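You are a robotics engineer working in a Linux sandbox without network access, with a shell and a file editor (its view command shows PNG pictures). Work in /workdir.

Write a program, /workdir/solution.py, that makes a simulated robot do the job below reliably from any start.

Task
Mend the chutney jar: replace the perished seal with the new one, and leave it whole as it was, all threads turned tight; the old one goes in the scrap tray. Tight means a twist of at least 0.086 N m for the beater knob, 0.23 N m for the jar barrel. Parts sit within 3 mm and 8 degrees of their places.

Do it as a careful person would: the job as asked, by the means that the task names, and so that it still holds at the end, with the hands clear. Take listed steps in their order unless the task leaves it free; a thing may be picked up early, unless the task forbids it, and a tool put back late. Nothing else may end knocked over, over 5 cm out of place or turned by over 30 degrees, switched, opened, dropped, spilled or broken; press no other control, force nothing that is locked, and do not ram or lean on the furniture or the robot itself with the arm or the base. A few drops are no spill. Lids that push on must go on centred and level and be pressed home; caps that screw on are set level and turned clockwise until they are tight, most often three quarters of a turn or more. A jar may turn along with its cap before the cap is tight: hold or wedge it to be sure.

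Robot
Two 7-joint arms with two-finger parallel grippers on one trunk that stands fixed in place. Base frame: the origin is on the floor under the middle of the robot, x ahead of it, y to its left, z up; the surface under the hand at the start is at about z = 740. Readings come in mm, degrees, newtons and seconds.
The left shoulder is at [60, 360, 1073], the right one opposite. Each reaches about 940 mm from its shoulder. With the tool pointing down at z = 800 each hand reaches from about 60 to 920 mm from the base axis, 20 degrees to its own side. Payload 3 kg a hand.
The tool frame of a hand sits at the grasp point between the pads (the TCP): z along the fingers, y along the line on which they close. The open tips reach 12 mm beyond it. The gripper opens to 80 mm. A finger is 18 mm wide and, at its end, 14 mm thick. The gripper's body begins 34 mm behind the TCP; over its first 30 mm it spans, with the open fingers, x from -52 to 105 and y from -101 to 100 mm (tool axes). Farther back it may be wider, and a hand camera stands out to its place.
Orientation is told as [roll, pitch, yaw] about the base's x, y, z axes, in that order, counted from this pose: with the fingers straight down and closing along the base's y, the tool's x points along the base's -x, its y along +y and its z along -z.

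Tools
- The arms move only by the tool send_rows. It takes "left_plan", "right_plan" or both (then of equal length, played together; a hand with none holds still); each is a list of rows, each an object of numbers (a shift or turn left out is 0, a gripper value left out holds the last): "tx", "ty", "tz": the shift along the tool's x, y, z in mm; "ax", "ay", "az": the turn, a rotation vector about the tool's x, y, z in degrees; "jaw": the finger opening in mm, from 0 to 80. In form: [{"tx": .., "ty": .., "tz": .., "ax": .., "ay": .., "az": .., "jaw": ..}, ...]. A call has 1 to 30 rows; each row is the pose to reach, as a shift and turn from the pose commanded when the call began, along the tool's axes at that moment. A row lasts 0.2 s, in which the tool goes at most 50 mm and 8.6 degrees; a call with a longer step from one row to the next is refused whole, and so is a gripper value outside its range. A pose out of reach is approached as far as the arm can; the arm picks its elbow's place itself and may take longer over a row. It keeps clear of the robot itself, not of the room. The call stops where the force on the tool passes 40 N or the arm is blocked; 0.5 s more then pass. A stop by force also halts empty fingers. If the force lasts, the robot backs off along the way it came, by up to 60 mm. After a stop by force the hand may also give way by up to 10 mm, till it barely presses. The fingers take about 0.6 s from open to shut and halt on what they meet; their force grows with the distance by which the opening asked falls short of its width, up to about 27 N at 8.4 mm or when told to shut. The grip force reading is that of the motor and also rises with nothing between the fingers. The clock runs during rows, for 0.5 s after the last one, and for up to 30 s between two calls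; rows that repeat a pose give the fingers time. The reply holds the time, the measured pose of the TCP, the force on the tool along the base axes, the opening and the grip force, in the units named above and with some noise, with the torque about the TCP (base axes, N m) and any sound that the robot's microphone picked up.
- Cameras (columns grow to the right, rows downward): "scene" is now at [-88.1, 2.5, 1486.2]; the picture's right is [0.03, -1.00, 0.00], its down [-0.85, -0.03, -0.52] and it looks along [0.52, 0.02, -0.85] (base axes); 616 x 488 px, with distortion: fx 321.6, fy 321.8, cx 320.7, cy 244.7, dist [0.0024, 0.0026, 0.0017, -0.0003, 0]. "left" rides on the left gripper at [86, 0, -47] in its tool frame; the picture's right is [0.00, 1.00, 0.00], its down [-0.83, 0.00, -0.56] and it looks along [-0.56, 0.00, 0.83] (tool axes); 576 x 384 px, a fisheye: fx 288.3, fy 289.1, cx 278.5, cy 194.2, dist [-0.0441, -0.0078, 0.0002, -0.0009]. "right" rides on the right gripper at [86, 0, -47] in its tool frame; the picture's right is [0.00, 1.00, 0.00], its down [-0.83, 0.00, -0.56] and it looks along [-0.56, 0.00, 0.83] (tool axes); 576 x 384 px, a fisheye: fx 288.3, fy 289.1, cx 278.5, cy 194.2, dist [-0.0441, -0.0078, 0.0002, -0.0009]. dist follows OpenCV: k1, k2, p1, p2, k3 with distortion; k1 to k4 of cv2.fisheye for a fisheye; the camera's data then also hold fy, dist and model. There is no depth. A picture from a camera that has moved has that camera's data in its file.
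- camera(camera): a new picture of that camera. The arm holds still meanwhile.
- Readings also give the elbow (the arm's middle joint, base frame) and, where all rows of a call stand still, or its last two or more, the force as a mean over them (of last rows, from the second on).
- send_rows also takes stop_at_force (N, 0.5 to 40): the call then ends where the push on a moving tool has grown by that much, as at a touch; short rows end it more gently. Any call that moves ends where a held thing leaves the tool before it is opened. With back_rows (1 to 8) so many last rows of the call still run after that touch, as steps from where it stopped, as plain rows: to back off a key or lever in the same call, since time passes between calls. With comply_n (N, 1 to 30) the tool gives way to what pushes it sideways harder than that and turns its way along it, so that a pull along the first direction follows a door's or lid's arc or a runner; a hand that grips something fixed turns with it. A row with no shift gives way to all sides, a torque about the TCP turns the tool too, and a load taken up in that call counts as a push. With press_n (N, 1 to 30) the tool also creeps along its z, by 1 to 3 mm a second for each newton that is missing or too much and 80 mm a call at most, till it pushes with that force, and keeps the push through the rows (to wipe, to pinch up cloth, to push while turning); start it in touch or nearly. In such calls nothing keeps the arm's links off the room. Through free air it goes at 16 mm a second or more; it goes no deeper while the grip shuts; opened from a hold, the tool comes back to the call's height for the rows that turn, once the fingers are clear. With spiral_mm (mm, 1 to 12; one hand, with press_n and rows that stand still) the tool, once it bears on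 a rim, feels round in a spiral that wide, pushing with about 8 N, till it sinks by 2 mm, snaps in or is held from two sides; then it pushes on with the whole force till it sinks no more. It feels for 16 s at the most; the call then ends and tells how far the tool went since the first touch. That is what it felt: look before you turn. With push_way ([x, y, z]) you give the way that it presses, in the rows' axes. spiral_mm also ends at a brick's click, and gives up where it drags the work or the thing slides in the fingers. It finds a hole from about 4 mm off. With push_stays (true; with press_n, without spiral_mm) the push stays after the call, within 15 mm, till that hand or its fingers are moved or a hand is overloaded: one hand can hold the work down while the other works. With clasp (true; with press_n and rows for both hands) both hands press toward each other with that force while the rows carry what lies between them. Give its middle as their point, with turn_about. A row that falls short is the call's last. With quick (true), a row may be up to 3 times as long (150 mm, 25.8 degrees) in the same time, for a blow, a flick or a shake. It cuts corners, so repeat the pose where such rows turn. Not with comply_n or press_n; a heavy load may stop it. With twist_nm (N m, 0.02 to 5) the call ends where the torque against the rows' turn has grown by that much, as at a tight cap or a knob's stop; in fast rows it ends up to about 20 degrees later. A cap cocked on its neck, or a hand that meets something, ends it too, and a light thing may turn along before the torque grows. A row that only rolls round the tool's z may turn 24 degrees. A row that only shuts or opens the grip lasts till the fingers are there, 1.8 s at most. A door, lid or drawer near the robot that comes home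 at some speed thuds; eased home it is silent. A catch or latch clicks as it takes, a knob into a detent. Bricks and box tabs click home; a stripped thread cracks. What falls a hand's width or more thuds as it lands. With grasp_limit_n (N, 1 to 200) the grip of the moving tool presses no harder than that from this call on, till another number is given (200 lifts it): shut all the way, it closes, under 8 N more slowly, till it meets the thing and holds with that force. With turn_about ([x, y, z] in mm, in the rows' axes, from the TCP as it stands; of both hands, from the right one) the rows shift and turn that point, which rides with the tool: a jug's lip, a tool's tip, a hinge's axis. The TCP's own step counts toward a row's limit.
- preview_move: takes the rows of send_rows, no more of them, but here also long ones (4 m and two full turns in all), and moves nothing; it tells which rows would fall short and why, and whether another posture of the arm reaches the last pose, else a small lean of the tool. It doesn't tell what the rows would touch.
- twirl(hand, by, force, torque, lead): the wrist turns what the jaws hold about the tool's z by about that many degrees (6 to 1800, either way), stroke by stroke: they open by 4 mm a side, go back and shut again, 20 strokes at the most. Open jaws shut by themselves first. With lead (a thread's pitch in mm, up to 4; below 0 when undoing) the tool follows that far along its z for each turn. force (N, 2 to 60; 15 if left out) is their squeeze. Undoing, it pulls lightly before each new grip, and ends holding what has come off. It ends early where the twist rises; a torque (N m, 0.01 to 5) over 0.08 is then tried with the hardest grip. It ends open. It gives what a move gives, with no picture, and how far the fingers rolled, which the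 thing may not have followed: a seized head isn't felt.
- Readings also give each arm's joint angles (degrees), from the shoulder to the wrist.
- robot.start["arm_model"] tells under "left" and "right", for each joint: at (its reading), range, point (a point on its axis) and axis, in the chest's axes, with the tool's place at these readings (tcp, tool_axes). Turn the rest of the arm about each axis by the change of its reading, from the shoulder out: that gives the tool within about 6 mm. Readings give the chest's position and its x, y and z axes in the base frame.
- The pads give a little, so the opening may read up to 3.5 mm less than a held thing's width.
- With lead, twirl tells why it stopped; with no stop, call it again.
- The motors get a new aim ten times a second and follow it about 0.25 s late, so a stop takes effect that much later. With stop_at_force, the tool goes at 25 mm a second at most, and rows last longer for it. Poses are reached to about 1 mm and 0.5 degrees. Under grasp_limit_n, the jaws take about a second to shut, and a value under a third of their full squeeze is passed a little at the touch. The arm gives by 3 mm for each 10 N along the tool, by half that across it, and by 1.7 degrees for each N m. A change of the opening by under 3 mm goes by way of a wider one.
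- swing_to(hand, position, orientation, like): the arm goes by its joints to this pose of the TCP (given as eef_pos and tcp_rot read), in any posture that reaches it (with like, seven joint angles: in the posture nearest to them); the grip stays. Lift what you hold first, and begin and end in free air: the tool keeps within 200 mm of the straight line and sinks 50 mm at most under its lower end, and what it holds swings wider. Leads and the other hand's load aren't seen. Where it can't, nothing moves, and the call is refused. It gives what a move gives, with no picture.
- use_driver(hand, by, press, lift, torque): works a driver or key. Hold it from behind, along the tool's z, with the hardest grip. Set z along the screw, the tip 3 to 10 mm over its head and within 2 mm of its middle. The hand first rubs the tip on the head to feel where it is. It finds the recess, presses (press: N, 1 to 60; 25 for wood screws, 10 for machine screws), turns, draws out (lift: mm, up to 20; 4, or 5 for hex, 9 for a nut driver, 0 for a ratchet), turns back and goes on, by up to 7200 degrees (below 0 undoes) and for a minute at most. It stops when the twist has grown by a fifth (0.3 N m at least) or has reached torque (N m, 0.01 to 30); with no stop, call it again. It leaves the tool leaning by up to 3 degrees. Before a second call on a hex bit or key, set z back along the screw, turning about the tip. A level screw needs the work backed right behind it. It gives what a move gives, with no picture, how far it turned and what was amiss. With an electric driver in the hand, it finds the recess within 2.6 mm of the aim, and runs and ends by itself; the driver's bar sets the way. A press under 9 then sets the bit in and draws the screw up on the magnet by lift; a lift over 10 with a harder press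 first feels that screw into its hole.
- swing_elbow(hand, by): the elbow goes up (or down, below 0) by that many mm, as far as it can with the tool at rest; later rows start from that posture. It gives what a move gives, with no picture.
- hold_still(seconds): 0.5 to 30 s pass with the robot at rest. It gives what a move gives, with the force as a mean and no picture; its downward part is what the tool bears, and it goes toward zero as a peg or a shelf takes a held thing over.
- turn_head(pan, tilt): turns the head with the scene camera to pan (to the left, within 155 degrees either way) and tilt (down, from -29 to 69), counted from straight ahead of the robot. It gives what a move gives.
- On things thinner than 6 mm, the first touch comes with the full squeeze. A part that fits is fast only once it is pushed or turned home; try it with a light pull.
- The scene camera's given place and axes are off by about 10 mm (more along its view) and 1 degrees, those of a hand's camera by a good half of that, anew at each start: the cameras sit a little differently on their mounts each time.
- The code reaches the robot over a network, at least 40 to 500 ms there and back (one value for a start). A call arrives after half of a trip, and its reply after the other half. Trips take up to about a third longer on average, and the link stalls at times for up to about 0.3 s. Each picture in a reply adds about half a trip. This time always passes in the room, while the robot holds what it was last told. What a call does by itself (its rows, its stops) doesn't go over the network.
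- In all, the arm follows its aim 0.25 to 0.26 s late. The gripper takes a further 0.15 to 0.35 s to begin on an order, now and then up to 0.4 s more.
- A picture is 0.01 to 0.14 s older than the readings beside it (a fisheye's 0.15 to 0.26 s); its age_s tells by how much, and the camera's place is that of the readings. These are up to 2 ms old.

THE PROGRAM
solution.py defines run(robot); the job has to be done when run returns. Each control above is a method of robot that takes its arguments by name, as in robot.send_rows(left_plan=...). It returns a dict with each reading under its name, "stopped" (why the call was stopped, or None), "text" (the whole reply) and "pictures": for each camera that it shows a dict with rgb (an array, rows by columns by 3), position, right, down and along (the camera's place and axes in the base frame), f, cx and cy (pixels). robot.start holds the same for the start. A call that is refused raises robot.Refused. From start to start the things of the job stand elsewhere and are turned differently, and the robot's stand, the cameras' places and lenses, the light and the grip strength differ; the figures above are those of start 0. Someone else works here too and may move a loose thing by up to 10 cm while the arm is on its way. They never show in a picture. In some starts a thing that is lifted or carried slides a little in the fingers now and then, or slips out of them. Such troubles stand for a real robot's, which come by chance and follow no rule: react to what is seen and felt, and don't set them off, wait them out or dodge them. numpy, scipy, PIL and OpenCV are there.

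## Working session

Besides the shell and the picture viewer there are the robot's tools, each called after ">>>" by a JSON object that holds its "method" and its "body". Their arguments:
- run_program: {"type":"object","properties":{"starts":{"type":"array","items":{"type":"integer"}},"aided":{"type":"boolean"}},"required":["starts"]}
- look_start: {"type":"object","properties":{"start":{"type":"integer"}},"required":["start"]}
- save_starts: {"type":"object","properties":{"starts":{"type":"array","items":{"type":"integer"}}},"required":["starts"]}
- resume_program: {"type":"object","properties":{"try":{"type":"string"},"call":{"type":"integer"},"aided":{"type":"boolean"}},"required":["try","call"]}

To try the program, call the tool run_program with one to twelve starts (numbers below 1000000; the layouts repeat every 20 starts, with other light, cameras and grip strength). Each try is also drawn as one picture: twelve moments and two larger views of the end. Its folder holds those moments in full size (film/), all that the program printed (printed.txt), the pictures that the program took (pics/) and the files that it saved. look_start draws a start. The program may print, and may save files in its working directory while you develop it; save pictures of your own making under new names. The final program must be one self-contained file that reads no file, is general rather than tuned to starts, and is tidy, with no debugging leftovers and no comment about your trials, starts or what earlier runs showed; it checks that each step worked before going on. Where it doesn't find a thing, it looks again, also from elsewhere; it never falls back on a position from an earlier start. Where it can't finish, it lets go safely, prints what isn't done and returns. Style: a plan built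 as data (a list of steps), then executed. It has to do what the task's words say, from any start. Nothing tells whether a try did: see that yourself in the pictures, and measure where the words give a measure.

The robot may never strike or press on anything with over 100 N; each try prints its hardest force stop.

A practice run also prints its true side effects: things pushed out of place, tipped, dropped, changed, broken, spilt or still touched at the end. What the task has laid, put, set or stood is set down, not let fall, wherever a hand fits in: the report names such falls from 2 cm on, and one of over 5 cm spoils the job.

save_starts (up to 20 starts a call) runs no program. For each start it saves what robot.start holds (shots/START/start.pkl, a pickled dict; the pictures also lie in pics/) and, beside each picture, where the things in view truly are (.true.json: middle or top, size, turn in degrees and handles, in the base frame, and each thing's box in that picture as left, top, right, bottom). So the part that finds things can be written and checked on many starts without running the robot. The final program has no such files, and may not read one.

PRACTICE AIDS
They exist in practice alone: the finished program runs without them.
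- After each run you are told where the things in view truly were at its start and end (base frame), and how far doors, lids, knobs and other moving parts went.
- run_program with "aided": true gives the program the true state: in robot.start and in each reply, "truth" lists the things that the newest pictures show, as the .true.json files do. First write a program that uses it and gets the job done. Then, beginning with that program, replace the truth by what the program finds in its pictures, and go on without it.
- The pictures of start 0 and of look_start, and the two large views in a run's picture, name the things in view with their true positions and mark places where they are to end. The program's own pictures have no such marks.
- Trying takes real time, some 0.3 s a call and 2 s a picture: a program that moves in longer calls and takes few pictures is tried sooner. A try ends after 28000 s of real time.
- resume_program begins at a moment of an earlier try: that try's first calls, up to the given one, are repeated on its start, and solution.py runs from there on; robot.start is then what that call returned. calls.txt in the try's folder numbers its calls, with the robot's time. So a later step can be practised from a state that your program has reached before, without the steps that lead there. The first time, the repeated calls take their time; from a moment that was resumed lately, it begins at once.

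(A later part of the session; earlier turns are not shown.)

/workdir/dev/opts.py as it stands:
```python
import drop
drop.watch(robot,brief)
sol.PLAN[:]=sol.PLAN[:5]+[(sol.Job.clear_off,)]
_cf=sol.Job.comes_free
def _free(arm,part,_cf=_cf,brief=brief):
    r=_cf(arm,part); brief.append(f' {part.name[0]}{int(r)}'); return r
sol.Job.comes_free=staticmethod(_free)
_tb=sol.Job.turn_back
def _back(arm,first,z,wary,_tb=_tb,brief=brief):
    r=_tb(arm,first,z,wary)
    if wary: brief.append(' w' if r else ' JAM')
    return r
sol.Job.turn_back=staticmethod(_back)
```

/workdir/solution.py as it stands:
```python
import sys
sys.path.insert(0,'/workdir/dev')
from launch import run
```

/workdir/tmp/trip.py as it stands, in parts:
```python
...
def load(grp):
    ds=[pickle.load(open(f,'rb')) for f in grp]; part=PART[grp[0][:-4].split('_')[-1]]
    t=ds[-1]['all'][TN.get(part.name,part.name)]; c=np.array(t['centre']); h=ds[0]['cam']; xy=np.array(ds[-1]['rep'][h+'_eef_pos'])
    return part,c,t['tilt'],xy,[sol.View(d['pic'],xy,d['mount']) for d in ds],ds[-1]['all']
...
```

>>> {"method": "run_program", "body": {"starts": [236,216,217,220,222,233], "aided": true}}

```text
start 236: the program ran to its end; ended at 336 s after 189 calls; force stops 0; side effects: none; picture: runs/048_start236/film.png
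truly, at the start (base frame, mm): jar holder middle [597.0, -3.0, 754.0], turned -108.0 degrees; jar foot middle [593.0, -2.0, 790.0], turned -108.0 degrees; new seal middle [544.0, 301.0, 760.0], turned -67.0 degrees; jar barrel middle [597.0, -3.0, 822.0], turned -108.0 degrees; chutney jar lid middle [597.0, -3.0, 879.0], turned -108.0 degrees; scrap top [570.0, -265.0, 744.0], turned -95.0 degrees; scrap tray middle [570.0, -265.0, 751.0], turned -95.0 degrees; spares board middle [544.0, 301.0, 751.0], turned -67.0 degrees; chutney jar leaflet middle [859.0, 238.0, 873.0], turned -72.0 degrees
truly, at the end (base frame, mm): jar holder middle [597.0, -3.0, 754.0], turned -108.0 degrees; jar foot middle [593.0, -2.0, 790.0], turned -106.0 degrees; new seal middle [544.0, 301.0, 760.0], turned -67.0 degrees; nylon washer middle [597.0, -3.0, 800.0], turned -106.0 degrees; thrust washer middle [597.0, -3.0, 806.0], turned -106.0 degrees; wire beater middle [597.0, -4.0, 815.0], turned -106.0 degrees; beater knob middle [549.0, -132.0, 749.0], turned 160.0 degrees; jar barrel middle [745.0, -287.0, 784.0], turned 73.0 degrees; chutney jar lid middle [532.0, 140.0, 759.0], turned 169.0 degrees; scrap top [570.0, -265.0, 744.0], turned -95.0 degrees; scrap tray middle [570.0, -265.0, 751.0], turned -95.0 degrees
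w|b1|w|k1|The jar is mended. ; real min 6

start 216: the program ran to its end; ended at 307 s after 188 calls; force stops 0; side effects: none; picture: runs/048_start216/film.png
truly, at the start (base frame, mm): jar holder middle [597.0, -4.0, 754.0], turned -108.0 degrees; jar foot middle [593.0, -2.0, 790.0], turned -108.0 degrees; new seal middle [544.0, 301.0, 760.0], turned -67.0 degrees; jar barrel middle [597.0, -4.0, 822.0], turned -108.0 degrees; chutney jar lid middle [597.0, -4.0, 879.0], turned -108.0 degrees; scrap top [570.0, -265.0, 744.0], turned -96.0 degrees; scrap tray middle [570.0, -265.0, 751.0], turned -96.0 degrees; spares board middle [544.0, 301.0, 751.0], turned -67.0 degrees; chutney jar leaflet middle [859.0, 238.0, 873.0], turned -72.0 degrees
truly, at the end (base frame, mm): jar holder middle [597.0, -4.0, 754.0], turned -107.0 degrees; jar foot middle [591.0, -2.0, 790.0], turned -107.0 degrees; new seal middle [544.0, 301.0, 760.0], turned -67.0 degrees; nylon washer middle [596.0, -4.0, 800.0], turned -107.0 degrees; thrust washer middle [596.0, -4.0, 806.0], turned -107.0 degrees; wire beater middle [596.0, -4.0, 815.0], turned -107.0 degrees; beater knob middle [525.0, -120.0, 749.0], turned 154.0 degrees; jar barrel middle [745.0, -288.0, 784.0], turned 72.0 degrees; chutney jar lid middle [528.0, 136.0, 759.0], turned 168.0 degrees; scrap top [570.0, -265.0, 744.0], turned -96.0 degrees; scrap tray middle [570.0, -265.0, 751.0], turned -96.0 degrees
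w|b1|w|k1|The jar is mended. ; real min 6

start 217: the program ran to its end; ended at 311 s after 173 calls; force stops 0; side effects: none; picture: runs/048_start217/film.png
truly, at the start (base frame, mm): jar holder middle [694.0, 79.0, 754.0], turned -127.0 degrees; jar foot middle [690.0, 82.0, 790.0], turned -127.0 degrees; new seal middle [682.0, 358.0, 760.0], turned -91.0 degrees; jar barrel middle [694.0, 79.0, 822.0], turned -127.0 degrees; chutney jar lid middle [694.0, 79.0, 879.0], turned -127.0 degrees; scrap top [691.0, -195.0, 744.0], turned -109.0 degrees; scrap tray middle [691.0, -195.0, 751.0], turned -109.0 degrees; spares board middle [682.0, 358.0, 751.0], turned -91.0 degrees
truly, at the end (base frame, mm): jar holder middle [694.0, 79.0, 754.0], turned -127.0 degrees; jar foot middle [690.0, 83.0, 790.0], turned -127.0 degrees; new seal middle [682.0, 358.0, 760.0], turned -91.0 degrees; nylon washer middle [694.0, 81.0, 800.0], turned -126.0 degrees; thrust washer middle [694.0, 81.0, 806.0], turned -126.0 degrees; wire beater middle [694.0, 81.0, 815.0], turned -126.0 degrees; beater knob middle [621.0, -37.0, 749.0], turned -117.0 degrees; jar barrel middle [564.0, 524.0, 784.0], turned -144.0 degrees; chutney jar lid middle [584.0, 192.0, 759.0], turned -14.0 degrees; scrap top [691.0, -195.0, 744.0], turned -109.0 degrees
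w|b1|w|k1|The jar is mended. ; real min 6

start 220: the program ran to its end; ended at 318 s after 183 calls; force stops 0; side effects: none; picture: runs/048_start220/film.png
truly, at the start (base frame, mm): jar holder middle [465.0, -62.0, 754.0], turned -64.0 degrees; jar foot middle [460.0, -64.0, 790.0], turned -64.0 degrees; new seal middle [555.0, 230.0, 760.0], turned -116.0 degrees; jar barrel middle [465.0, -62.0, 822.0], turned -64.0 degrees; chutney jar lid middle [465.0, -62.0, 879.0], turned -64.0 degrees; scrap top [646.0, -68.0, 744.0], turned -49.0 degrees; spares board middle [555.0, 230.0, 751.0], turned -116.0 degrees; chutney jar leaflet middle [834.0, 222.0, 873.0], turned -91.0 degrees; scrap tray middle [646.0, -68.0, 751.0], turned -49.0 degrees
truly, at the end (base frame, mm): jar holder middle [465.0, -62.0, 754.0], turned -63.0 degrees; jar foot middle [461.0, -65.0, 790.0], turned -64.0 degrees; new seal middle [555.0, 230.0, 760.0], turned -116.0 degrees; nylon washer middle [465.0, -63.0, 800.0], turned -64.0 degrees; thrust washer middle [465.0, -63.0, 806.0], turned -64.0 degrees; wire beater middle [465.0, -63.0, 815.0], turned -64.0 degrees; beater knob middle [512.0, -188.0, 749.0], turned -158.0 degrees; jar barrel middle [661.0, -315.0, 784.0], turned 118.0 degrees; chutney jar lid middle [564.0, 64.0, 759.0], turned 162.0 degrees; scrap top [646.0, -68.0, 744.0], turned -49.0 degrees
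w|b1|w|k1|The jar is mended. ; real min 6

start 222: the program ran to its end; ended at 410 s after 188 calls; force stops 0; side effects: none; picture: runs/048_start222/film.png
truly, at the start (base frame, mm): jar holder middle [762.0, -70.0, 754.0], turned -35.0 degrees; jar foot middle [759.0, -74.0, 790.0], turned -35.0 degrees; new seal middle [726.0, 235.0, 760.0], turned -87.0 degrees; jar barrel middle [762.0, -70.0, 822.0], turned -35.0 degrees; chutney jar lid middle [762.0, -70.0, 879.0], turned -35.0 degrees; scrap top [719.0, -287.0, 744.0], turned -85.0 degrees; scrap tray middle [719.0, -287.0, 751.0], turned -85.0 degrees; spares board middle [726.0, 235.0, 751.0], turned -87.0 degrees
truly, at the end (base frame, mm): jar holder middle [762.0, -70.0, 754.0], turned -35.0 degrees; jar foot middle [759.0, -76.0, 790.0], turned -34.0 degrees; new seal middle [726.0, 235.0, 760.0], turned -87.0 degrees; nylon washer middle [761.0, -72.0, 800.0], turned -33.0 degrees; thrust washer middle [761.0, -72.0, 806.0], turned -33.0 degrees; wire beater middle [761.0, -72.0, 815.0], turned -33.0 degrees; beater knob middle [664.0, -168.0, 749.0], turned -139.0 degrees; jar barrel middle [575.0, -353.0, 784.0], turned 160.0 degrees; chutney jar lid middle [633.0, 23.0, 759.0], turned -151.0 degrees; scrap top [719.0, -287.0, 744.0], turned -85.0 degrees
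w|b1|w|k1|The jar is mended. ; real min 7

start 233: the program ran to its end; ended at 317 s after 199 calls; force stops 0; side effects: none; picture: runs/048_start233/film.png
truly, at the start (base frame, mm): jar holder middle [412.0, 97.0, 754.0], turned -132.0 degrees; jar foot middle [408.0, 100.0, 790.0], turned -132.0 degrees; new seal middle [523.0, 405.0, 760.0], turned -103.0 degrees; jar barrel middle [412.0, 97.0, 822.0], turned -132.0 degrees; chutney jar lid middle [412.0, 97.0, 879.0], turned -132.0 degrees; scrap top [566.0, -132.0, 744.0], turned -92.0 degrees; scrap tray middle [566.0, -132.0, 751.0], turned -92.0 degrees; spares board middle [523.0, 405.0, 751.0], turned -103.0 degrees; chutney jar leaflet middle [794.0, 309.0, 873.0], turned -95.0 degrees
truly, at the end (base frame, mm): jar holder middle [412.0, 97.0, 754.0], turned -132.0 degrees; jar foot middle [410.0, 100.0, 790.0], turned -133.0 degrees; new seal middle [523.0, 405.0, 760.0], turned -103.0 degrees; nylon washer middle [414.0, 96.0, 800.0], turned -133.0 degrees; thrust washer middle [414.0, 96.0, 806.0], turned -133.0 degrees; wire beater middle [413.0, 97.0, 815.0], turned -134.0 degrees; beater knob middle [514.0, -1.0, 749.0], turned -167.0 degrees; jar barrel middle [736.0, -197.0, 784.0], turned 27.0 degrees; chutney jar lid middle [414.0, -88.0, 759.0], turned 116.0 degrees; perished seal middle [414.0, 96.0, 792.0], turned -133.0 degrees; scrap top [566.0, -132.0, 744.0], turned -92.0 degrees; spares board middle [523.0, 405.0, 751.0], turned -103.0 degrees; scrap tray middle [566.0, -132.0, 751.0], turned -92.0 degrees
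w|b1|w|k1|The jar is mended. ; real min 6
```

```bash
cd /workdir; printf 'import drop,recatch\ndrop.watch(robot,brief)\nrecatch.install(robot,brief)\n' > dev/opts.py
```

```text
(no output)
```

>>> {"method": "run_program", "body": {"starts": [181,182,183,192,193], "aided": true}}

```text
start 181: the program ran to its end; ended at 391 s after 226 calls; force stops 0; side effects: none; picture: runs/049_start181/film.png
truly, at the start (base frame, mm): jar holder middle [600.0, 134.0, 754.0], turned -50.0 degrees; jar foot middle [596.0, 131.0, 790.0], turned -50.0 degrees; new seal middle [540.0, 417.0, 760.0], turned -92.0 degrees; jar barrel middle [600.0, 134.0, 822.0], turned -50.0 degrees; chutney jar lid middle [600.0, 134.0, 879.0], turned -50.0 degrees; scrap top [579.0, -172.0, 744.0], turned -126.0 degrees; spares board middle [540.0, 417.0, 751.0], turned -92.0 degrees; scrap tray middle [579.0, -172.0, 751.0], turned -126.0 degrees; chutney jar leaflet middle [830.0, 354.0, 873.0], turned -92.0 degrees
truly, at the end (base frame, mm): jar holder middle [600.0, 134.0, 754.0], turned -50.0 degrees; jar foot middle [596.0, 130.0, 790.0], turned -49.0 degrees; new seal middle [540.0, 417.0, 760.0], turned -92.0 degrees; wire beater middle [599.0, 134.0, 815.0], turned -49.0 degrees; beater knob middle [637.0, -49.0, 749.0], turned -18.0 degrees; jar barrel middle [736.0, -220.0, 784.0], turned 120.0 degrees; chutney jar lid middle [499.0, -20.0, 759.0], turned -175.0 degrees; scrap top [579.0, -172.0, 744.0], turned -126.0 degrees; scrap tray middle [579.0, -172.0, 751.0], turned -126.0 degrees; spares board middle [540.0, 417.0, 751.0], turned -92.0 degrees; chutney jar leaflet middle [830.0, 354.0, 873.0], turned -92.0 degrees
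barrel0:True|knob1:False|leave Tz-0.33|The jar is mended. ; real min 7

start 182: the program ran to its end; ended at 409 s after 226 calls; force stops 0; side effects: none; picture: runs/049_start182/film.png
truly, at the start (base frame, mm): jar holder middle [762.0, -70.0, 754.0], turned -35.0 degrees; jar foot middle [759.0, -74.0, 790.0], turned -35.0 degrees; new seal middle [726.0, 235.0, 760.0], turned -87.0 degrees; jar barrel middle [762.0, -70.0, 822.0], turned -35.0 degrees; chutney jar lid middle [762.0, -70.0, 879.0], turned -35.0 degrees; scrap top [719.0, -287.0, 744.0], turned -85.0 degrees; scrap tray middle [719.0, -287.0, 751.0], turned -85.0 degrees; spares board middle [726.0, 235.0, 751.0], turned -87.0 degrees
truly, at the end (base frame, mm): jar holder middle [761.0, -70.0, 754.0], turned -34.0 degrees; jar foot middle [758.0, -75.0, 790.0], turned -34.0 degrees; new seal middle [726.0, 235.0, 760.0], turned -87.0 degrees; beater knob middle [644.0, 8.0, 749.0], turned 20.0 degrees; jar barrel middle [574.0, -356.0, 784.0], turned 159.0 degrees; chutney jar lid middle [624.0, -160.0, 759.0], turned -151.0 degrees; scrap top [719.0, -287.0, 744.0], turned -85.0 degrees; spares board middle [726.0, 235.0, 751.0], turned -87.0 degrees; scrap tray middle [719.0, -287.0, 751.0], turned -85.0 degrees; chutney jar leaflet middle [989.0, 145.0, 873.0], turned -90.0 degrees
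barrel0:True|knob1:True|the knob slipped out of the right hand|leave Tz0.05|The jar is mended. ; real min 7

start 183: the program ran to its end; ended at 325 s after 200 calls; force stops 0; side effects: none; picture: runs/049_start183/film.png
truly, at the start (base frame, mm): jar holder middle [650.0, -94.0, 754.0], turned -128.0 degrees; jar foot middle [646.0, -92.0, 790.0], turned -128.0 degrees; new seal middle [666.0, 204.0, 760.0], turned -108.0 degrees; jar barrel middle [650.0, -94.0, 822.0], turned -128.0 degrees; chutney jar lid middle [650.0, -94.0, 879.0], turned -128.0 degrees; scrap top [678.0, -320.0, 744.0], turned -79.0 degrees; spares board middle [666.0, 204.0, 751.0], turned -108.0 degrees
truly, at the end (base frame, mm): jar holder middle [650.0, -95.0, 754.0], turned -128.0 degrees; jar foot middle [647.0, -92.0, 790.0], turned -128.0 degrees; new seal middle [666.0, 204.0, 760.0], turned -108.0 degrees; wire beater middle [651.0, -95.0, 815.0], turned -128.0 degrees; beater knob middle [610.0, -220.0, 749.0], turned 140.0 degrees; jar barrel middle [549.0, -408.0, 784.0], turned 63.0 degrees; chutney jar lid middle [599.0, 53.0, 759.0], turned 152.0 degrees; scrap top [678.0, -320.0, 744.0], turned -79.0 degrees; scrap tray middle [678.0, -320.0, 751.0], turned -79.0 degrees; spares board middle [666.0, 204.0, 751.0], turned -108.0 degrees
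barrel0:True|knob0:True|The jar is mended. ; real min 6

start 192: the program ran to its end; ended at 507 s after 252 calls; force stops 0; side effects: none; picture: runs/049_start192/film.png
truly, at the start (base frame, mm): jar holder middle [621.0, 117.0, 754.0], turned -79.0 degrees; jar foot middle [616.0, 116.0, 790.0], turned -79.0 degrees; new seal middle [669.0, 302.0, 760.0], turned -76.0 degrees; jar barrel middle [621.0, 117.0, 822.0], turned -79.0 degrees; chutney jar lid middle [621.0, 117.0, 879.0], turned -79.0 degrees; scrap top [629.0, -68.0, 744.0], turned -163.0 degrees; spares board middle [669.0, 302.0, 751.0], turned -76.0 degrees; scrap tray middle [629.0, -68.0, 751.0], turned -163.0 degrees
truly, at the end (base frame, mm): jar holder middle [620.0, 116.0, 754.0], turned -74.0 degrees; jar foot middle [615.0, 114.0, 790.0], turned -74.0 degrees; new seal middle [669.0, 302.0, 760.0], turned -76.0 degrees; wire beater middle [620.0, 115.0, 815.0], turned -75.0 degrees; beater knob middle [544.0, 8.0, 749.0], turned -6.0 degrees; jar barrel middle [553.0, -284.0, 784.0], turned -101.0 degrees; chutney jar lid middle [728.0, -188.0, 759.0], turned 156.0 degrees; perished seal middle [620.0, 115.0, 792.0], turned -75.0 degrees; scrap top [629.0, -68.0, 744.0], turned -163.0 degrees; scrap tray middle [629.0, -68.0, 751.0], turned -163.0 degrees; spares board middle [669.0, 302.0, 751.0], turned -76.0 degrees
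barrel2:False|leave Tz-0.43|knob1:False|leave Tz-0.41|The jar is mended. ; real min 9

start 193: the program ran to its end; ended at 379 s after 235 calls; force stops 0; side effects: none; picture: runs/049_start193/film.png
truly, at the start (base frame, mm): jar holder middle [412.0, 97.0, 754.0], turned -132.0 degrees; jar foot middle [408.0, 100.0, 790.0], turned -132.0 degrees; new seal middle [522.0, 406.0, 760.0], turned -103.0 degrees; jar barrel middle [412.0, 97.0, 822.0], turned -132.0 degrees; chutney jar lid middle [412.0, 97.0, 879.0], turned -132.0 degrees; scrap top [566.0, -132.0, 744.0], turned -92.0 degrees; scrap tray middle [566.0, -132.0, 751.0], turned -92.0 degrees; chutney jar leaflet middle [794.0, 310.0, 873.0], turned -95.0 degrees; spares board middle [522.0, 406.0, 751.0], turned -103.0 degrees
truly, at the end (base frame, mm): jar holder middle [411.0, 97.0, 754.0], turned -129.0 degrees; jar foot middle [406.0, 100.0, 790.0], turned -129.0 degrees; new seal middle [522.0, 406.0, 760.0], turned -103.0 degrees; nylon washer middle [410.0, 97.0, 800.0], turned -129.0 degrees; thrust washer middle [410.0, 97.0, 806.0], turned -129.0 degrees; wire beater middle [410.0, 97.0, 815.0], turned -129.0 degrees; beater knob middle [503.0, 3.0, 749.0], turned 176.0 degrees; jar barrel middle [732.0, -204.0, 784.0], turned -168.0 degrees; chutney jar lid middle [413.0, -86.0, 759.0], turned 116.0 degrees; scrap top [566.0, -132.0, 744.0], turned -92.0 degrees; scrap tray middle [566.0, -132.0, 751.0], turned -92.0 degrees; spares board middle [522.0, 406.0, 751.0], turned -103.0 degrees; chutney jar leaflet middle [794.0, 310.0, 873.0], turned -95.0 degrees
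barrel2:False|leave Tz-0.53|knob0:True|The jar is mended. ; real min 7
```

```bash
cd /workdir; printf 'import drop\ndrop.watch(robot,brief)\n' > dev/opts.py; cp dev/sol.py dev/sol_v9.py; cp dev/sol.py solution.py; awk 'length>120' solution.py; python3 -c "import solution; print(len(solution.PLAN),'steps')"; diff dev/sol_v8.py solution.py
```

```text
17 steps
1008d1007
<         arm.move(yaw=first + 8)
1010c1009,1014
<             return abs(arm.read("wrist_torque")[2]) < JAM and arm.go(z=z, yaw=first + STROKE, twist_nm=JAM)
---
>             for turn in (7, 14, 21, 28):
>                 arm.move(yaw=first + turn)
>                 if abs(arm.read("wrist_torque")[2]) > JAM:
>                     return False
>             return arm.go(z=z, yaw=first + STROKE, twist_nm=JAM)
>         arm.move(yaw=first + 8)
1114c1118
<             elif height > part.rest + 0.5 and self.comes_free(arm, part):
---
>             elif height > part.rest and self.comes_free(arm, part):
```

>>> {"method": "run_program", "body": {"starts": [248,249,250,251,252,253,254,255,256,257,258,259]}}

```text
start 248: the program ran to its end; ended at 865 s after 506 calls; force stops 0; side effects: none; picture: runs/050_start248/film.png
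truly, at the start (base frame, mm): jar holder middle [550.0, 73.0, 754.0], turned -109.0 degrees; jar foot middle [545.0, 74.0, 790.0], turned -109.0 degrees; new seal middle [570.0, 257.0, 760.0], turned -104.0 degrees; jar barrel middle [550.0, 73.0, 822.0], turned -109.0 degrees; chutney jar lid middle [550.0, 73.0, 879.0], turned -109.0 degrees; scrap top [608.0, -317.0, 744.0], turned -72.0 degrees; spares board middle [570.0, 257.0, 751.0], turned -104.0 degrees; scrap tray middle [608.0, -317.0, 751.0], turned -72.0 degrees; chutney jar leaflet middle [779.0, 261.0, 873.0], turned -81.0 degrees
truly, at the end (base frame, mm): jar holder middle [550.0, 73.0, 754.0], turned -109.0 degrees; jar foot middle [546.0, 74.0, 790.0], turned -110.0 degrees; new seal middle [551.0, 72.0, 792.0], turned -104.0 degrees; nylon washer middle [551.0, 72.0, 800.0], turned -110.0 degrees; thrust washer middle [551.0, 73.0, 806.0], turned -114.0 degrees; wire beater middle [551.0, 73.0, 815.0], turned -111.0 degrees; beater knob middle [551.0, 73.0, 826.0], turned 87.0 degrees; jar barrel middle [551.0, 73.0, 822.0], turned -117.0 degrees; chutney jar lid middle [551.0, 73.0, 879.0], turned 135.0 degrees; perished seal middle [606.0, -318.0, 748.0], turned -110.0 degrees; scrap top [608.0, -317.0, 744.0], turned -72.0 degrees; scrap tray middle [608.0, -317.0, 751.0], turned -72.0 degrees
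survey
calibrate
pull off the lid
unscrew the barrel
unscrew the knob
lift off the beater
lift off the thrust washer
lift off the nylon washer
scrap the perished seal
slide on the new seal
slide on the nylon washer
slide on the thrust washer
slide on the beater
screw on the knob
screw on the barrel
  the fingers missed the barrel
press on the lid
clear off
The jar is mended.

start 249: the program ran to its end; ended at 1032 s after 495 calls; force stops 0; side effects: none; picture: runs/050_start249/film.png
truly, at the start (base frame, mm): jar holder middle [607.0, 30.0, 754.0], turned -135.0 degrees; jar foot middle [604.0, 33.0, 790.0], turned -135.0 degrees; new seal middle [627.0, 307.0, 760.0], turned -83.0 degrees; jar barrel middle [607.0, 30.0, 822.0], turned -135.0 degrees; chutney jar lid middle [607.0, 30.0, 879.0], turned -135.0 degrees; scrap top [639.0, -260.0, 744.0], turned -65.0 degrees; spares board middle [627.0, 307.0, 751.0], turned -83.0 degrees; chutney jar leaflet middle [868.0, 276.0, 873.0], turned -74.0 degrees; scrap tray middle [639.0, -260.0, 751.0], turned -65.0 degrees
truly, at the end (base frame, mm): jar holder middle [607.0, 30.0, 754.0], turned -135.0 degrees; jar foot middle [604.0, 33.0, 790.0], turned -137.0 degrees; new seal middle [607.0, 30.0, 792.0], turned -85.0 degrees; nylon washer middle [607.0, 30.0, 800.0], turned -113.0 degrees; thrust washer middle [607.0, 30.0, 806.0], turned -138.0 degrees; wire beater middle [607.0, 30.0, 815.0], turned -138.0 degrees; beater knob middle [607.0, 30.0, 826.0], turned 65.0 degrees; jar barrel middle [607.0, 30.0, 822.0], turned -136.0 degrees; chutney jar lid middle [607.0, 30.0, 879.0], turned 108.0 degrees; perished seal middle [638.0, -261.0, 748.0], turned -105.0 degrees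; scrap top [639.0, -260.0, 744.0], turned -65.0 degrees; scrap tray middle [639.0, -260.0, 751.0], turned -65.0 degrees
survey
calibrate
pull off the lid
unscrew the barrel
unscrew the knob
lift off the beater
lift off the thrust washer
lift off the nylon washer
scrap the perished seal
slide on the new seal
slide on the nylon washer
slide on the thrust washer
slide on the beater
screw on the knob
screw on the barrel
press on the lid
clear off
The jar is mended.

start 250: the program ran to its end; ended at 507 s after 272 calls; force stops 0; side effects: none; picture: runs/050_start250/film.png
truly, at the start (base frame, mm): jar holder middle [612.0, 9.0, 754.0], turned -116.0 degrees; jar foot middle [608.0, 11.0, 790.0], turned -116.0 degrees; new seal middle [634.0, 332.0, 760.0], turned -87.0 degrees; jar barrel middle [612.0, 9.0, 822.0], turned -116.0 degrees; chutney jar lid middle [612.0, 9.0, 879.0], turned -116.0 degrees; scrap top [697.0, -212.0, 744.0], turned -111.0 degrees; scrap tray middle [697.0, -212.0, 751.0], turned -111.0 degrees; spares board middle [634.0, 332.0, 751.0], turned -87.0 degrees; chutney jar leaflet middle [945.0, 307.0, 873.0], turned -79.0 degrees
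truly, at the end (base frame, mm): jar holder middle [612.0, 9.0, 754.0], turned -115.0 degrees; jar foot middle [609.0, 12.0, 790.0], turned -115.0 degrees; new seal middle [634.0, 332.0, 760.0], turned -87.0 degrees; nylon washer middle [613.0, 10.0, 800.0], turned -115.0 degrees; thrust washer middle [613.0, 10.0, 806.0], turned -115.0 degrees; wire beater middle [613.0, 10.0, 815.0], turned -115.0 degrees; beater knob middle [613.0, 10.0, 826.0], turned -115.0 degrees; jar barrel middle [720.0, 156.0, 784.0], turned -1.0 degrees; chutney jar lid middle [555.0, -148.0, 759.0], turned 129.0 degrees; perished seal middle [613.0, 10.0, 792.0], turned -115.0 degrees; scrap top [697.0, -212.0, 744.0], turned -111.0 degrees; scrap tray middle [697.0, -212.0, 751.0], turned -111.0 degrees
survey
calibrate
pull off the lid
unscrew the barrel
  the barrel slipped out of the right hand
  there is no room for the barrel
  there is no room for the barrel
  there is no room for the barrel
  there is no room for the barrel
  there is no room for the barrel
  there is no room for the barrel
Not done: unscrew the barrel, unscrew the knob, lift off the beater, lift off the thrust washer, lift off the nylon washer, scrap the perished seal, slide on the new seal, slide on the nylon washer, slide on the thrust washer, slide on the beater, screw on the knob, screw on the barrel, press on the lid, clear off

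start 251: the program ran to its end; ended at 778 s after 489 calls; force stops 0; side effects: none; picture: runs/050_start251/film.png
truly, at the start (base frame, mm): jar holder middle [662.0, -18.0, 754.0], turned -122.0 degrees; jar foot middle [658.0, -16.0, 790.0], turned -122.0 degrees; new seal middle [691.0, 230.0, 760.0], turned -74.0 degrees; jar barrel middle [662.0, -18.0, 822.0], turned -122.0 degrees; chutney jar lid middle [662.0, -18.0, 879.0], turned -122.0 degrees; scrap top [668.0, -289.0, 744.0], turned -87.0 degrees; scrap tray middle [668.0, -289.0, 751.0], turned -87.0 degrees; spares board middle [691.0, 230.0, 751.0], turned -74.0 degrees
truly, at the end (base frame, mm): jar holder middle [662.0, -19.0, 754.0], turned -122.0 degrees; jar foot middle [658.0, -16.0, 790.0], turned -124.0 degrees; new seal middle [662.0, -19.0, 792.0], turned -75.0 degrees; nylon washer middle [662.0, -19.0, 800.0], turned -124.0 degrees; thrust washer middle [662.0, -19.0, 806.0], turned -124.0 degrees; wire beater middle [662.0, -19.0, 815.0], turned -126.0 degrees; beater knob middle [662.0, -19.0, 826.0], turned 90.0 degrees; jar barrel middle [662.0, -19.0, 822.0], turned -115.0 degrees; chutney jar lid middle [662.0, -19.0, 879.0], turned 122.0 degrees; perished seal middle [666.0, -290.0, 748.0], turned -93.0 degrees; scrap top [668.0, -289.0, 744.0], turned -87.0 degrees; scrap tray middle [668.0, -289.0, 751.0], turned -87.0 degrees
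survey
calibrate
pull off the lid
unscrew the barrel
unscrew the knob
lift off the beater
lift off the thrust washer
lift off the nylon washer
scrap the perished seal
slide on the new seal
slide on the nylon washer
slide on the thrust washer
slide on the beater
screw on the knob
screw on the barrel
press on the lid
clear off
The jar is mended.

start 252: the program ran to its end; ended at 1824 s after 860 calls; force stops 0; side effects: cj beater on the floor; picture: runs/050_start252/film.png
truly, at the start (base frame, mm): jar holder middle [621.0, 117.0, 754.0], turned -79.0 degrees; jar foot middle [616.0, 116.0, 790.0], turned -79.0 degrees; new seal middle [669.0, 302.0, 760.0], turned -76.0 degrees; jar barrel middle [621.0, 117.0, 822.0], turned -79.0 degrees; chutney jar lid middle [621.0, 117.0, 879.0], turned -79.0 degrees; scrap top [629.0, -68.0, 744.0], turned -163.0 degrees; scrap tray middle [629.0, -68.0, 751.0], turned -163.0 degrees; spares board middle [669.0, 302.0, 751.0], turned -76.0 degrees
truly, at the end (base frame, mm): jar holder middle [621.0, 117.0, 754.0], turned -79.0 degrees; jar foot middle [616.0, 116.0, 790.0], turned -79.0 degrees; new seal middle [620.0, 118.0, 792.0], turned -77.0 degrees; nylon washer middle [620.0, 118.0, 800.0], turned -79.0 degrees; thrust washer middle [620.0, 118.0, 806.0], turned -79.0 degrees; wire beater middle [264.0, 103.0, 5.0], turned -170.0 degrees; beater knob middle [547.0, 2.0, 749.0], turned 177.0 degrees; jar barrel middle [560.0, -293.0, 784.0], turned 93.0 degrees; chutney jar lid middle [727.0, -187.0, 759.0], turned 156.0 degrees; perished seal middle [628.0, -68.0, 748.0], turned -78.0 degrees; scrap top [629.0, -68.0, 744.0], turned -163.0 degrees
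survey
calibrate
pull off the lid
unscrew the barrel
unscrew the knob
lift off the beater
lift off the thrust washer
lift off the nylon washer
scrap the perished seal
slide on the new seal
slide on the nylon washer
slide on the thrust washer
slide on the beater
  the beater slipped out of the right hand
  the beater is nowhere to be seen
  the beater is nowhere to be seen
Not done: slide on the beater, screw on the knob, screw on the barrel, press on the lid, clear off

start 253: the program ran to its end; ended at 1030 s after 645 calls; force stops 0; side effects: none; picture: runs/050_start253/film.png
truly, at the start (base frame, mm): jar holder middle [412.0, 97.0, 754.0], turned -132.0 degrees; jar foot middle [408.0, 100.0, 790.0], turned -132.0 degrees; new seal middle [523.0, 405.0, 760.0], turned -103.0 degrees; jar barrel middle [412.0, 97.0, 822.0], turned -132.0 degrees; chutney jar lid middle [412.0, 97.0, 879.0], turned -132.0 degrees; scrap top [566.0, -132.0, 744.0], turned -92.0 degrees; scrap tray middle [566.0, -132.0, 751.0], turned -92.0 degrees; spares board middle [523.0, 405.0, 751.0], turned -103.0 degrees
truly, at the end (base frame, mm): jar holder middle [412.0, 97.0, 754.0], turned -132.0 degrees; jar foot middle [408.0, 101.0, 790.0], turned -134.0 degrees; new seal middle [411.0, 97.0, 792.0], turned -104.0 degrees; nylon washer middle [412.0, 97.0, 800.0], turned 153.0 degrees; thrust washer middle [412.0, 98.0, 806.0], turned -130.0 degrees; wire beater middle [412.0, 98.0, 815.0], turned 139.0 degrees; beater knob middle [412.0, 97.0, 826.0], turned 55.0 degrees; jar barrel middle [412.0, 97.0, 822.0], turned -152.0 degrees; chutney jar lid middle [412.0, 97.0, 879.0], turned 86.0 degrees; perished seal middle [563.0, -133.0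, 748.0], turned -132.0 degrees; scrap top [566.0, -132.0, 744.0], turned -92.0 degrees; spares board middle [522.0, 406.0, 751.0], turned -103.0 degrees; scrap tray middle [566.0, -132.0, 751.0], turned -92.0 degrees
survey
calibrate
pull off the lid
unscrew the barrel
unscrew the knob
lift off the beater
lift off the thrust washer
lift off the nylon washer
scrap the perished seal
slide on the new seal
slide on the nylon washer
  the nylon washer slipped out of the right hand
slide on the thrust washer
slide on the beater
screw on the knob
screw on the barrel
press on the lid
clear off
The jar is mended.

start 254: the program ran to its end; ended at 946 s after 562 calls; force stops 0; side effects: none; picture: runs/050_start254/film.png
truly, at the start (base frame, mm): jar holder middle [566.0, -35.0, 754.0], turned -105.0 degrees; jar foot middle [561.0, -34.0, 790.0], turned -105.0 degrees; new seal middle [559.0, 240.0, 760.0], turned -105.0 degrees; jar barrel middle [566.0, -35.0, 822.0], turned -105.0 degrees; chutney jar lid middle [566.0, -35.0, 879.0], turned -105.0 degrees; scrap top [505.0, -314.0, 744.0], turned -65.0 degrees; spares board middle [559.0, 240.0, 751.0], turned -105.0 degrees; chutney jar leaflet middle [781.0, 213.0, 873.0], turned -83.0 degrees; scrap tray middle [505.0, -314.0, 751.0], turned -65.0 degrees
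truly, at the end (base frame, mm): jar holder middle [566.0, -35.0, 754.0], turned -105.0 degrees; jar foot middle [562.0, -34.0, 790.0], turned -106.0 degrees; new seal middle [567.0, -36.0, 792.0], turned -105.0 degrees; nylon washer middle [567.0, -36.0, 800.0], turned -103.0 degrees; thrust washer middle [567.0, -36.0, 806.0], turned -103.0 degrees; wire beater middle [567.0, -35.0, 815.0], turned -104.0 degrees; beater knob middle [566.0, -35.0, 826.0], turned 96.0 degrees; jar barrel middle [566.0, -35.0, 822.0], turned -104.0 degrees; chutney jar lid middle [566.0, -35.0, 879.0], turned 146.0 degrees; perished seal middle [505.0, -316.0, 748.0], turned -103.0 degrees; scrap top [505.0, -314.0, 744.0], turned -65.0 degrees; scrap tray middle [505.0, -314.0, 751.0], turned -65.0 degrees
survey
calibrate
pull off the lid
unscrew the barrel
unscrew the knob
lift off the beater
lift off the thrust washer
lift off the nylon washer
scrap the perished seal
slide on the new seal
slide on the nylon washer
slide on the thrust washer
slide on the beater
screw on the knob
screw on the barrel
press on the lid
clear off
The jar is mended.

start 255: the program ran to its end; ended at 957 s after 550 calls; force stops 0; side effects: none; picture: runs/050_start255/film.png
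truly, at the start (base frame, mm): jar holder middle [473.0, -5.0, 754.0], turned -150.0 degrees; jar foot middle [471.0, -1.0, 790.0], turned -150.0 degrees; new seal middle [605.0, 246.0, 760.0], turned -111.0 degrees; jar barrel middle [473.0, -5.0, 822.0], turned -150.0 degrees; chutney jar lid middle [473.0, -5.0, 879.0], turned -150.0 degrees; scrap top [592.0, -271.0, 744.0], turned -81.0 degrees; spares board middle [605.0, 246.0, 751.0], turned -111.0 degrees; scrap tray middle [592.0, -271.0, 751.0], turned -81.0 degrees
truly, at the end (base frame, mm): jar holder middle [473.0, -5.0, 754.0], turned -151.0 degrees; jar foot middle [471.0, -1.0, 790.0], turned -153.0 degrees; new seal middle [473.0, -5.0, 792.0], turned -116.0 degrees; nylon washer middle [473.0, -5.0, 800.0], turned -154.0 degrees; thrust washer middle [473.0, -5.0, 806.0], turned -154.0 degrees; wire beater middle [473.0, -5.0, 815.0], turned -155.0 degrees; beater knob middle [473.0, -5.0, 826.0], turned 58.0 degrees; jar barrel middle [473.0, -5.0, 822.0], turned -159.0 degrees; chutney jar lid middle [473.0, -5.0, 879.0], turned 101.0 degrees; perished seal middle [591.0, -271.0, 748.0], turned -150.0 degrees; scrap top [592.0, -271.0, 744.0], turned -81.0 degrees; scrap tray middle [592.0, -271.0, 751.0], turned -81.0 degrees
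survey
calibrate
pull off the lid
unscrew the barrel
unscrew the knob
lift off the beater
lift off the thrust washer
lift off the nylon washer
scrap the perished seal
slide on the new seal
slide on the nylon washer
slide on the thrust washer
slide on the beater
screw on the knob
screw on the barrel
press on the lid
clear off
The jar is mended.

start 256: the program ran to its end; ended at 1078 s after 577 calls; force stops 0; side effects: none; picture: runs/050_start256/film.png
truly, at the start (base frame, mm): jar holder middle [597.0, -3.0, 754.0], turned -108.0 degrees; jar foot middle [593.0, -2.0, 790.0], turned -108.0 degrees; new seal middle [544.0, 301.0, 760.0], turned -67.0 degrees; jar barrel middle [597.0, -3.0, 822.0], turned -108.0 degrees; chutney jar lid middle [597.0, -3.0, 879.0], turned -108.0 degrees; scrap top [570.0, -265.0, 744.0], turned -95.0 degrees; spares board middle [544.0, 301.0, 751.0], turned -67.0 degrees; chutney jar leaflet middle [859.0, 238.0, 873.0], turned -72.0 degrees; scrap tray middle [570.0, -265.0, 751.0], turned -95.0 degrees
truly, at the end (base frame, mm): jar holder middle [597.0, -3.0, 754.0], turned -108.0 degrees; jar foot middle [594.0, -1.0, 790.0], turned -109.0 degrees; new seal middle [598.0, -3.0, 792.0], turned -66.0 degrees; nylon washer middle [598.0, -2.0, 800.0], turned -109.0 degrees; thrust washer middle [598.0, -3.0, 806.0], turned -167.0 degrees; wire beater middle [598.0, -3.0, 815.0], turned -100.0 degrees; beater knob middle [598.0, -3.0, 826.0], turned 111.0 degrees; jar barrel middle [598.0, -3.0, 822.0], turned -108.0 degrees; chutney jar lid middle [598.0, -3.0, 879.0], turned 139.0 degrees; perished seal middle [569.0, -263.0, 748.0], turned -107.0 degrees; scrap top [570.0, -265.0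, 744.0], turned -95.0 degrees; scrap tray middle [570.0, -265.0, 751.0], turned -95.0 degrees
survey
calibrate
pull off the lid
unscrew the barrel
unscrew the knob
lift off the beater
lift off the thrust washer
lift off the nylon washer
scrap the perished seal
slide on the new seal
slide on the nylon washer
slide on the thrust washer
slide on the beater
screw on the knob
screw on the barrel
press on the lid
clear off
The jar is mended.

start 257: the program ran to its end; ended at 900 s after 549 calls; force stops 0; side effects: none; picture: runs/050_start257/film.png
truly, at the start (base frame, mm): jar holder middle [694.0, 79.0, 754.0], turned -127.0 degrees; jar foot middle [690.0, 82.0, 790.0], turned -127.0 degrees; new seal middle [682.0, 358.0, 760.0], turned -91.0 degrees; jar barrel middle [694.0, 79.0, 822.0], turned -127.0 degrees; chutney jar lid middle [694.0, 79.0, 879.0], turned -127.0 degrees; scrap top [691.0, -194.0, 744.0], turned -109.0 degrees; scrap tray middle [691.0, -194.0, 751.0], turned -109.0 degrees; spares board middle [682.0, 358.0, 751.0], turned -91.0 degrees
truly, at the end (base frame, mm): jar holder middle [694.0, 79.0, 754.0], turned -127.0 degrees; jar foot middle [690.0, 82.0, 790.0], turned -129.0 degrees; jar barrel middle [694.0, 79.0, 822.0], turned 36.0 degrees; chutney jar lid middle [694.0, 79.0, 879.0], turned -13.0 degrees; perished seal middle [690.0, -193.0, 748.0], turned -160.0 degrees; scrap top [691.0, -194.0, 744.0], turned -109.0 degrees
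survey
calibrate
pull off the lid
unscrew the barrel
unscrew the knob
lift off the beater
lift off the thrust washer
  the thrust washer slipped out of the left hand
lift off the nylon washer
scrap the perished seal
slide on the new seal
slide on the nylon washer
slide on the thrust washer
slide on the beater
screw on the knob
screw on the barrel
press on the lid
clear off
The jar is mended.

start 258: the program ran to its end; ended at 825 s after 534 calls; force stops 0; side effects: none; picture: runs/050_start258/film.png
truly, at the start (base frame, mm): jar holder middle [601.0, -31.0, 754.0], turned -119.0 degrees; jar foot middle [597.0, -29.0, 790.0], turned -119.0 degrees; new seal middle [701.0, 305.0, 760.0], turned -80.0 degrees; jar barrel middle [601.0, -31.0, 822.0], turned -119.0 degrees; chutney jar lid middle [601.0, -31.0, 879.0], turned -119.0 degrees; scrap top [642.0, -245.0, 744.0], turned -110.0 degrees; scrap tray middle [642.0, -245.0, 751.0], turned -110.0 degrees; spares board middle [701.0, 305.0, 751.0], turned -80.0 degrees
truly, at the end (base frame, mm): jar holder middle [601.0, -32.0, 754.0], turned -118.0 degrees; jar foot middle [596.0, -30.0, 790.0], turned -120.0 degrees; new seal middle [600.0, -32.0, 792.0], turned -85.0 degrees; nylon washer middle [600.0, -32.0, 800.0], turned -121.0 degrees; thrust washer middle [601.0, -32.0, 806.0], turned -121.0 degrees; wire beater middle [601.0, -32.0, 815.0], turned -121.0 degrees; beater knob middle [600.0, -32.0, 826.0], turned 69.0 degrees; jar barrel middle [600.0, -32.0, 822.0], turned -114.0 degrees; chutney jar lid middle [600.0, -32.0, 879.0], turned 130.0 degrees; perished seal middle [642.0, -247.0, 748.0], turned -90.0 degrees; scrap top [642.0, -245.0, 744.0], turned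 -110.0 degrees; scrap tray middle [642.0, -245.0, 751.0], turned -110.0 degrees
survey
calibrate
pull off the lid
unscrew the barrel
unscrew the knob
lift off the beater
lift off the thrust washer
lift off the nylon washer
scrap the perished seal
slide on the new seal
slide on the nylon washer
slide on the thrust washer
slide on the beater
screw on the knob
screw on the barrel
press on the lid
clear off
The jar is mended.

start 259: the program ran to its end; ended at 866 s after 500 calls; force stops 0; side effects: none; picture: runs/050_start259/film.png
truly, at the start (base frame, mm): jar holder middle [547.0, -3.0, 754.0], turned -34.0 degrees; jar foot middle [544.0, -7.0, 790.0], turned -34.0 degrees; new seal middle [547.0, 221.0, 760.0], turned -87.0 degrees; jar barrel middle [547.0, -3.0, 822.0], turned -34.0 degrees; chutney jar lid middle [547.0, -3.0, 879.0], turned -34.0 degrees; scrap top [613.0, -286.0, 744.0], turned -115.0 degrees; spares board middle [547.0, 221.0, 751.0], turned -87.0 degrees; chutney jar leaflet middle [841.0, 210.0, 873.0], turned -95.0 degrees; scrap tray middle [613.0, -286.0, 751.0], turned -115.0 degrees
truly, at the end (base frame, mm): jar holder middle [547.0, -3.0, 754.0], turned -35.0 degrees; jar foot middle [544.0, -7.0, 790.0], turned -37.0 degrees; new seal middle [547.0, -4.0, 792.0], turned -90.0 degrees; jar barrel middle [547.0, -3.0, 822.0], turned -36.0 degrees; chutney jar lid middle [547.0, -3.0, 879.0], turned -146.0 degrees; perished seal middle [612.0, -287.0, 748.0], turned -35.0 degrees; scrap top [613.0, -286.0, 744.0], turned -115.0 degrees; scrap tray middle [613.0, -286.0, 751.0], turned -115.0 degrees
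survey
calibrate
pull off the lid
unscrew the barrel
unscrew the knob
lift off the beater
lift off the thrust washer
lift off the nylon washer
scrap the perished seal
slide on the new seal
slide on the nylon washer
slide on the thrust washer
slide on the beater
screw on the knob
screw on the barrel
press on the lid
clear off
The jar is mended.
```

View /workdir/runs/050_start250/film.png

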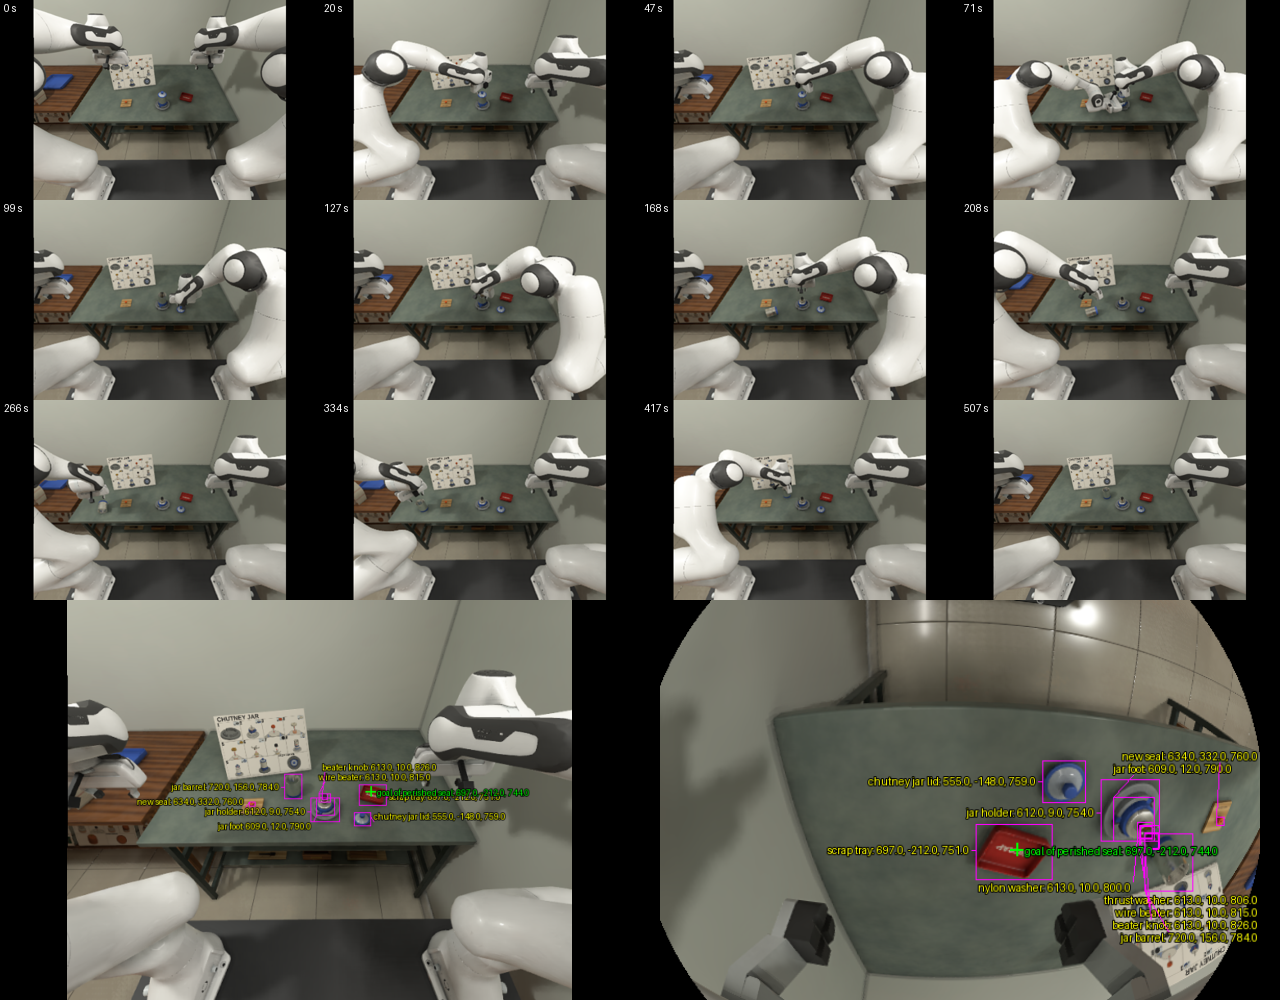

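```bash
cd /workdir; ls runs/050_start250/pics | grep png | tr '\n' ' '; echo; ls runs/050_start252/pics | grep png | tr '\n' ' '
```

```text
000_left.png 000_right.png 000_scene.png 006_scene.png 008_left.png 011_left.png 013_left.png 015_left.png 018_left.png 025_right.png 027_right.png 030_right.png 032_right.png 034_right.png 040_right.png 075_right.png 136_right.png 138_right.png 141_right.png 150_left.png 152_left.png 155_left.png 161_left.png 163_left.png 165_left.png 183_left.png 185_left.png 187_left.png 190_left.png 192_left.png 194_left.png 214_left.png 216_left.png 218_left.png 224_left.png 226_left.png 228_left.png 233_left.png 247_left.png 260_left.png 275_left.png 288_left.png 304_left.png 
000_left.png 000_right.png 000_scene.png 006_scene.png 008_left.png 011_left.png 013_left.png 015_left.png 018_left.png 025_right.png 027_right.png 030_right.png 032_right.png 034_right.png 040_right.png 078_right.png 133_right.png 228_right.png 246_right.png 262_right.png 278_right.png 288_right.png 290_right.png 296_right.png 302_left.png 306_left.png 315_left.png 329_right.png 340_right.png 353_right.png 362_right.png 373_right.png 406_right.png 408_right.png 410_right.png 416_right.png 418_right.png 420_right.png 425_right.png 428_right.png 430_right.png 435_right.png 437_right.png 439_right.png 444_right.png 447_right.png 449_right.png 454_right.png 456_right.png 459_right.png 464_right.png 466_right.png 468_right.png 474_right.png 476_right.png 478_right.png 483_right.png 485_right.png 487_right.png 493_right.png 495_right.png 497_right.png 502_right.png 504_right.png 506_right.png 512_right.png 514_right.png 516_right.png 521_right.png 523_right.png 525_right.png 531_right.png 533_right.png 535_right.png 540_right.png 542_right.png 544_right.png 553_left.png 555_left.png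 557_left.png 562_left.png 564_left.png 566_left.png 572_left.png 574_left.png 576_left.png 581_left.png 583_left.png 585_left.png 590_left.png 593_left.png 595_left.png 600_left.png 602_left.png 604_left.png 609_left.png 611_left.png 613_left.png 618_left.png 620_left.png 622_left.png 628_left.png 630_left.png 632_left.png 637_left.png 639_left.png 641_left.png 646_left.png 648_left.png 650_left.png 674_right.png 676_right.png 678_right.png 683_right.png 685_right.png 687_right.png 693_right.png 695_right.png 697_right.png 702_right.png 704_right.png 706_right.png 711_right.png 713_right.png 715_right.png 721_right.png 723_right.png 725_right.png 730_right.png 732_right.png 734_right.png 739_right.png 741_right.png 743_right.png 749_right.png 751_right.png 753_right.png 758_right.png 760_right.png 762_right.png 767_right.png 769_right.png 771_right.png 777_right.png 779_right.png 781_right.png 786_right.png 788_right.png 790_right.png 795_right.png 797_right.png 799_right.png 804_right.png 806_right.png 809_right.png 814_right.png 816_right.png 818_right.png 826_left.png 828_left.png 830_left.png 835_left.png 837_left.png 840_left.png 845_left.png 847_left.png 849_left.png 854_left.png 856_left.png 858_left.png 863_left.png 865_left.png 867_left.png 873_left.png 875_left.png 877_left.png 882_left.png 884_left.png 886_left.png 891_left.png 893_left.png 895_left.png 900_left.png 902_left.png 904_left.png 909_left.png 911_left.png 913_left.png 918_left.png 920_left.png 922_left.png 
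```

```bash
cd /workdir; python3 - <<'E'
L=[l.split() for l in open('runs/050_start252/calls.txt') if l[0].isdigit()]
cams=[int(l[0]) for l in L if l[3]=='camera']
import glob,json
P=sorted(f for f in glob.glob('runs/050_start252/pics/*.json') if '000_' not in f)
for c,f in zip(cams,P):
    if 360<int(f.split('/')[-1][:3])<412: print(c,f.split('/')[-1],json.load(open(f))['position'])
a=cams[[f.split('/')[-1][:3] for f in P].index('373')]
print(' '.join(f"{L[i][0]}:{float(L[i][1])-float(L[i-1][1]):.1f}" for i in range(a,a+30)))
E
cat > solution.py <<'E'
def run(robot):
    s=robot.start; print(s['t'],s['right_eef_pos'],s['right_gripper_width'],s.get('stopped'))
    for i in range(5):
        r=robot.camera(camera='scene' if i%2 else 'right')
        print(i,[(x['centre'],x['tilt']) for x in r.get('truth') or [] if x['name']=='wire beater'])
        if i: print(robot.hold_still(seconds=1).get('heard'))
E
```

```text
317 362_right.json [535.6, 118.2, 901.8]
327 373_right.json [431.1, -97.2, 853.8]
359 406_right.json [461.1, -29.6, 936.2]
361 408_right.json [450.1, -150.1, 936.7]
363 410_right.json [570.2, -160.9, 937.3]
328:1.4 329:2.6 330:1.3 331:1.1 332:1.1 333:1.0 334:1.8 335:1.3 336:1.9 337:1.6 338:1.1 339:0.9 340:1.8 341:1.1 342:1.7 343:1.2 344:1.1 345:1.1 346:1.8 347:1.5 348:1.1 349:1.8 350:1.4 351:1.1 352:1.9 353:1.5 354:1.3 355:1.2 356:1.3 357:1.8
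```

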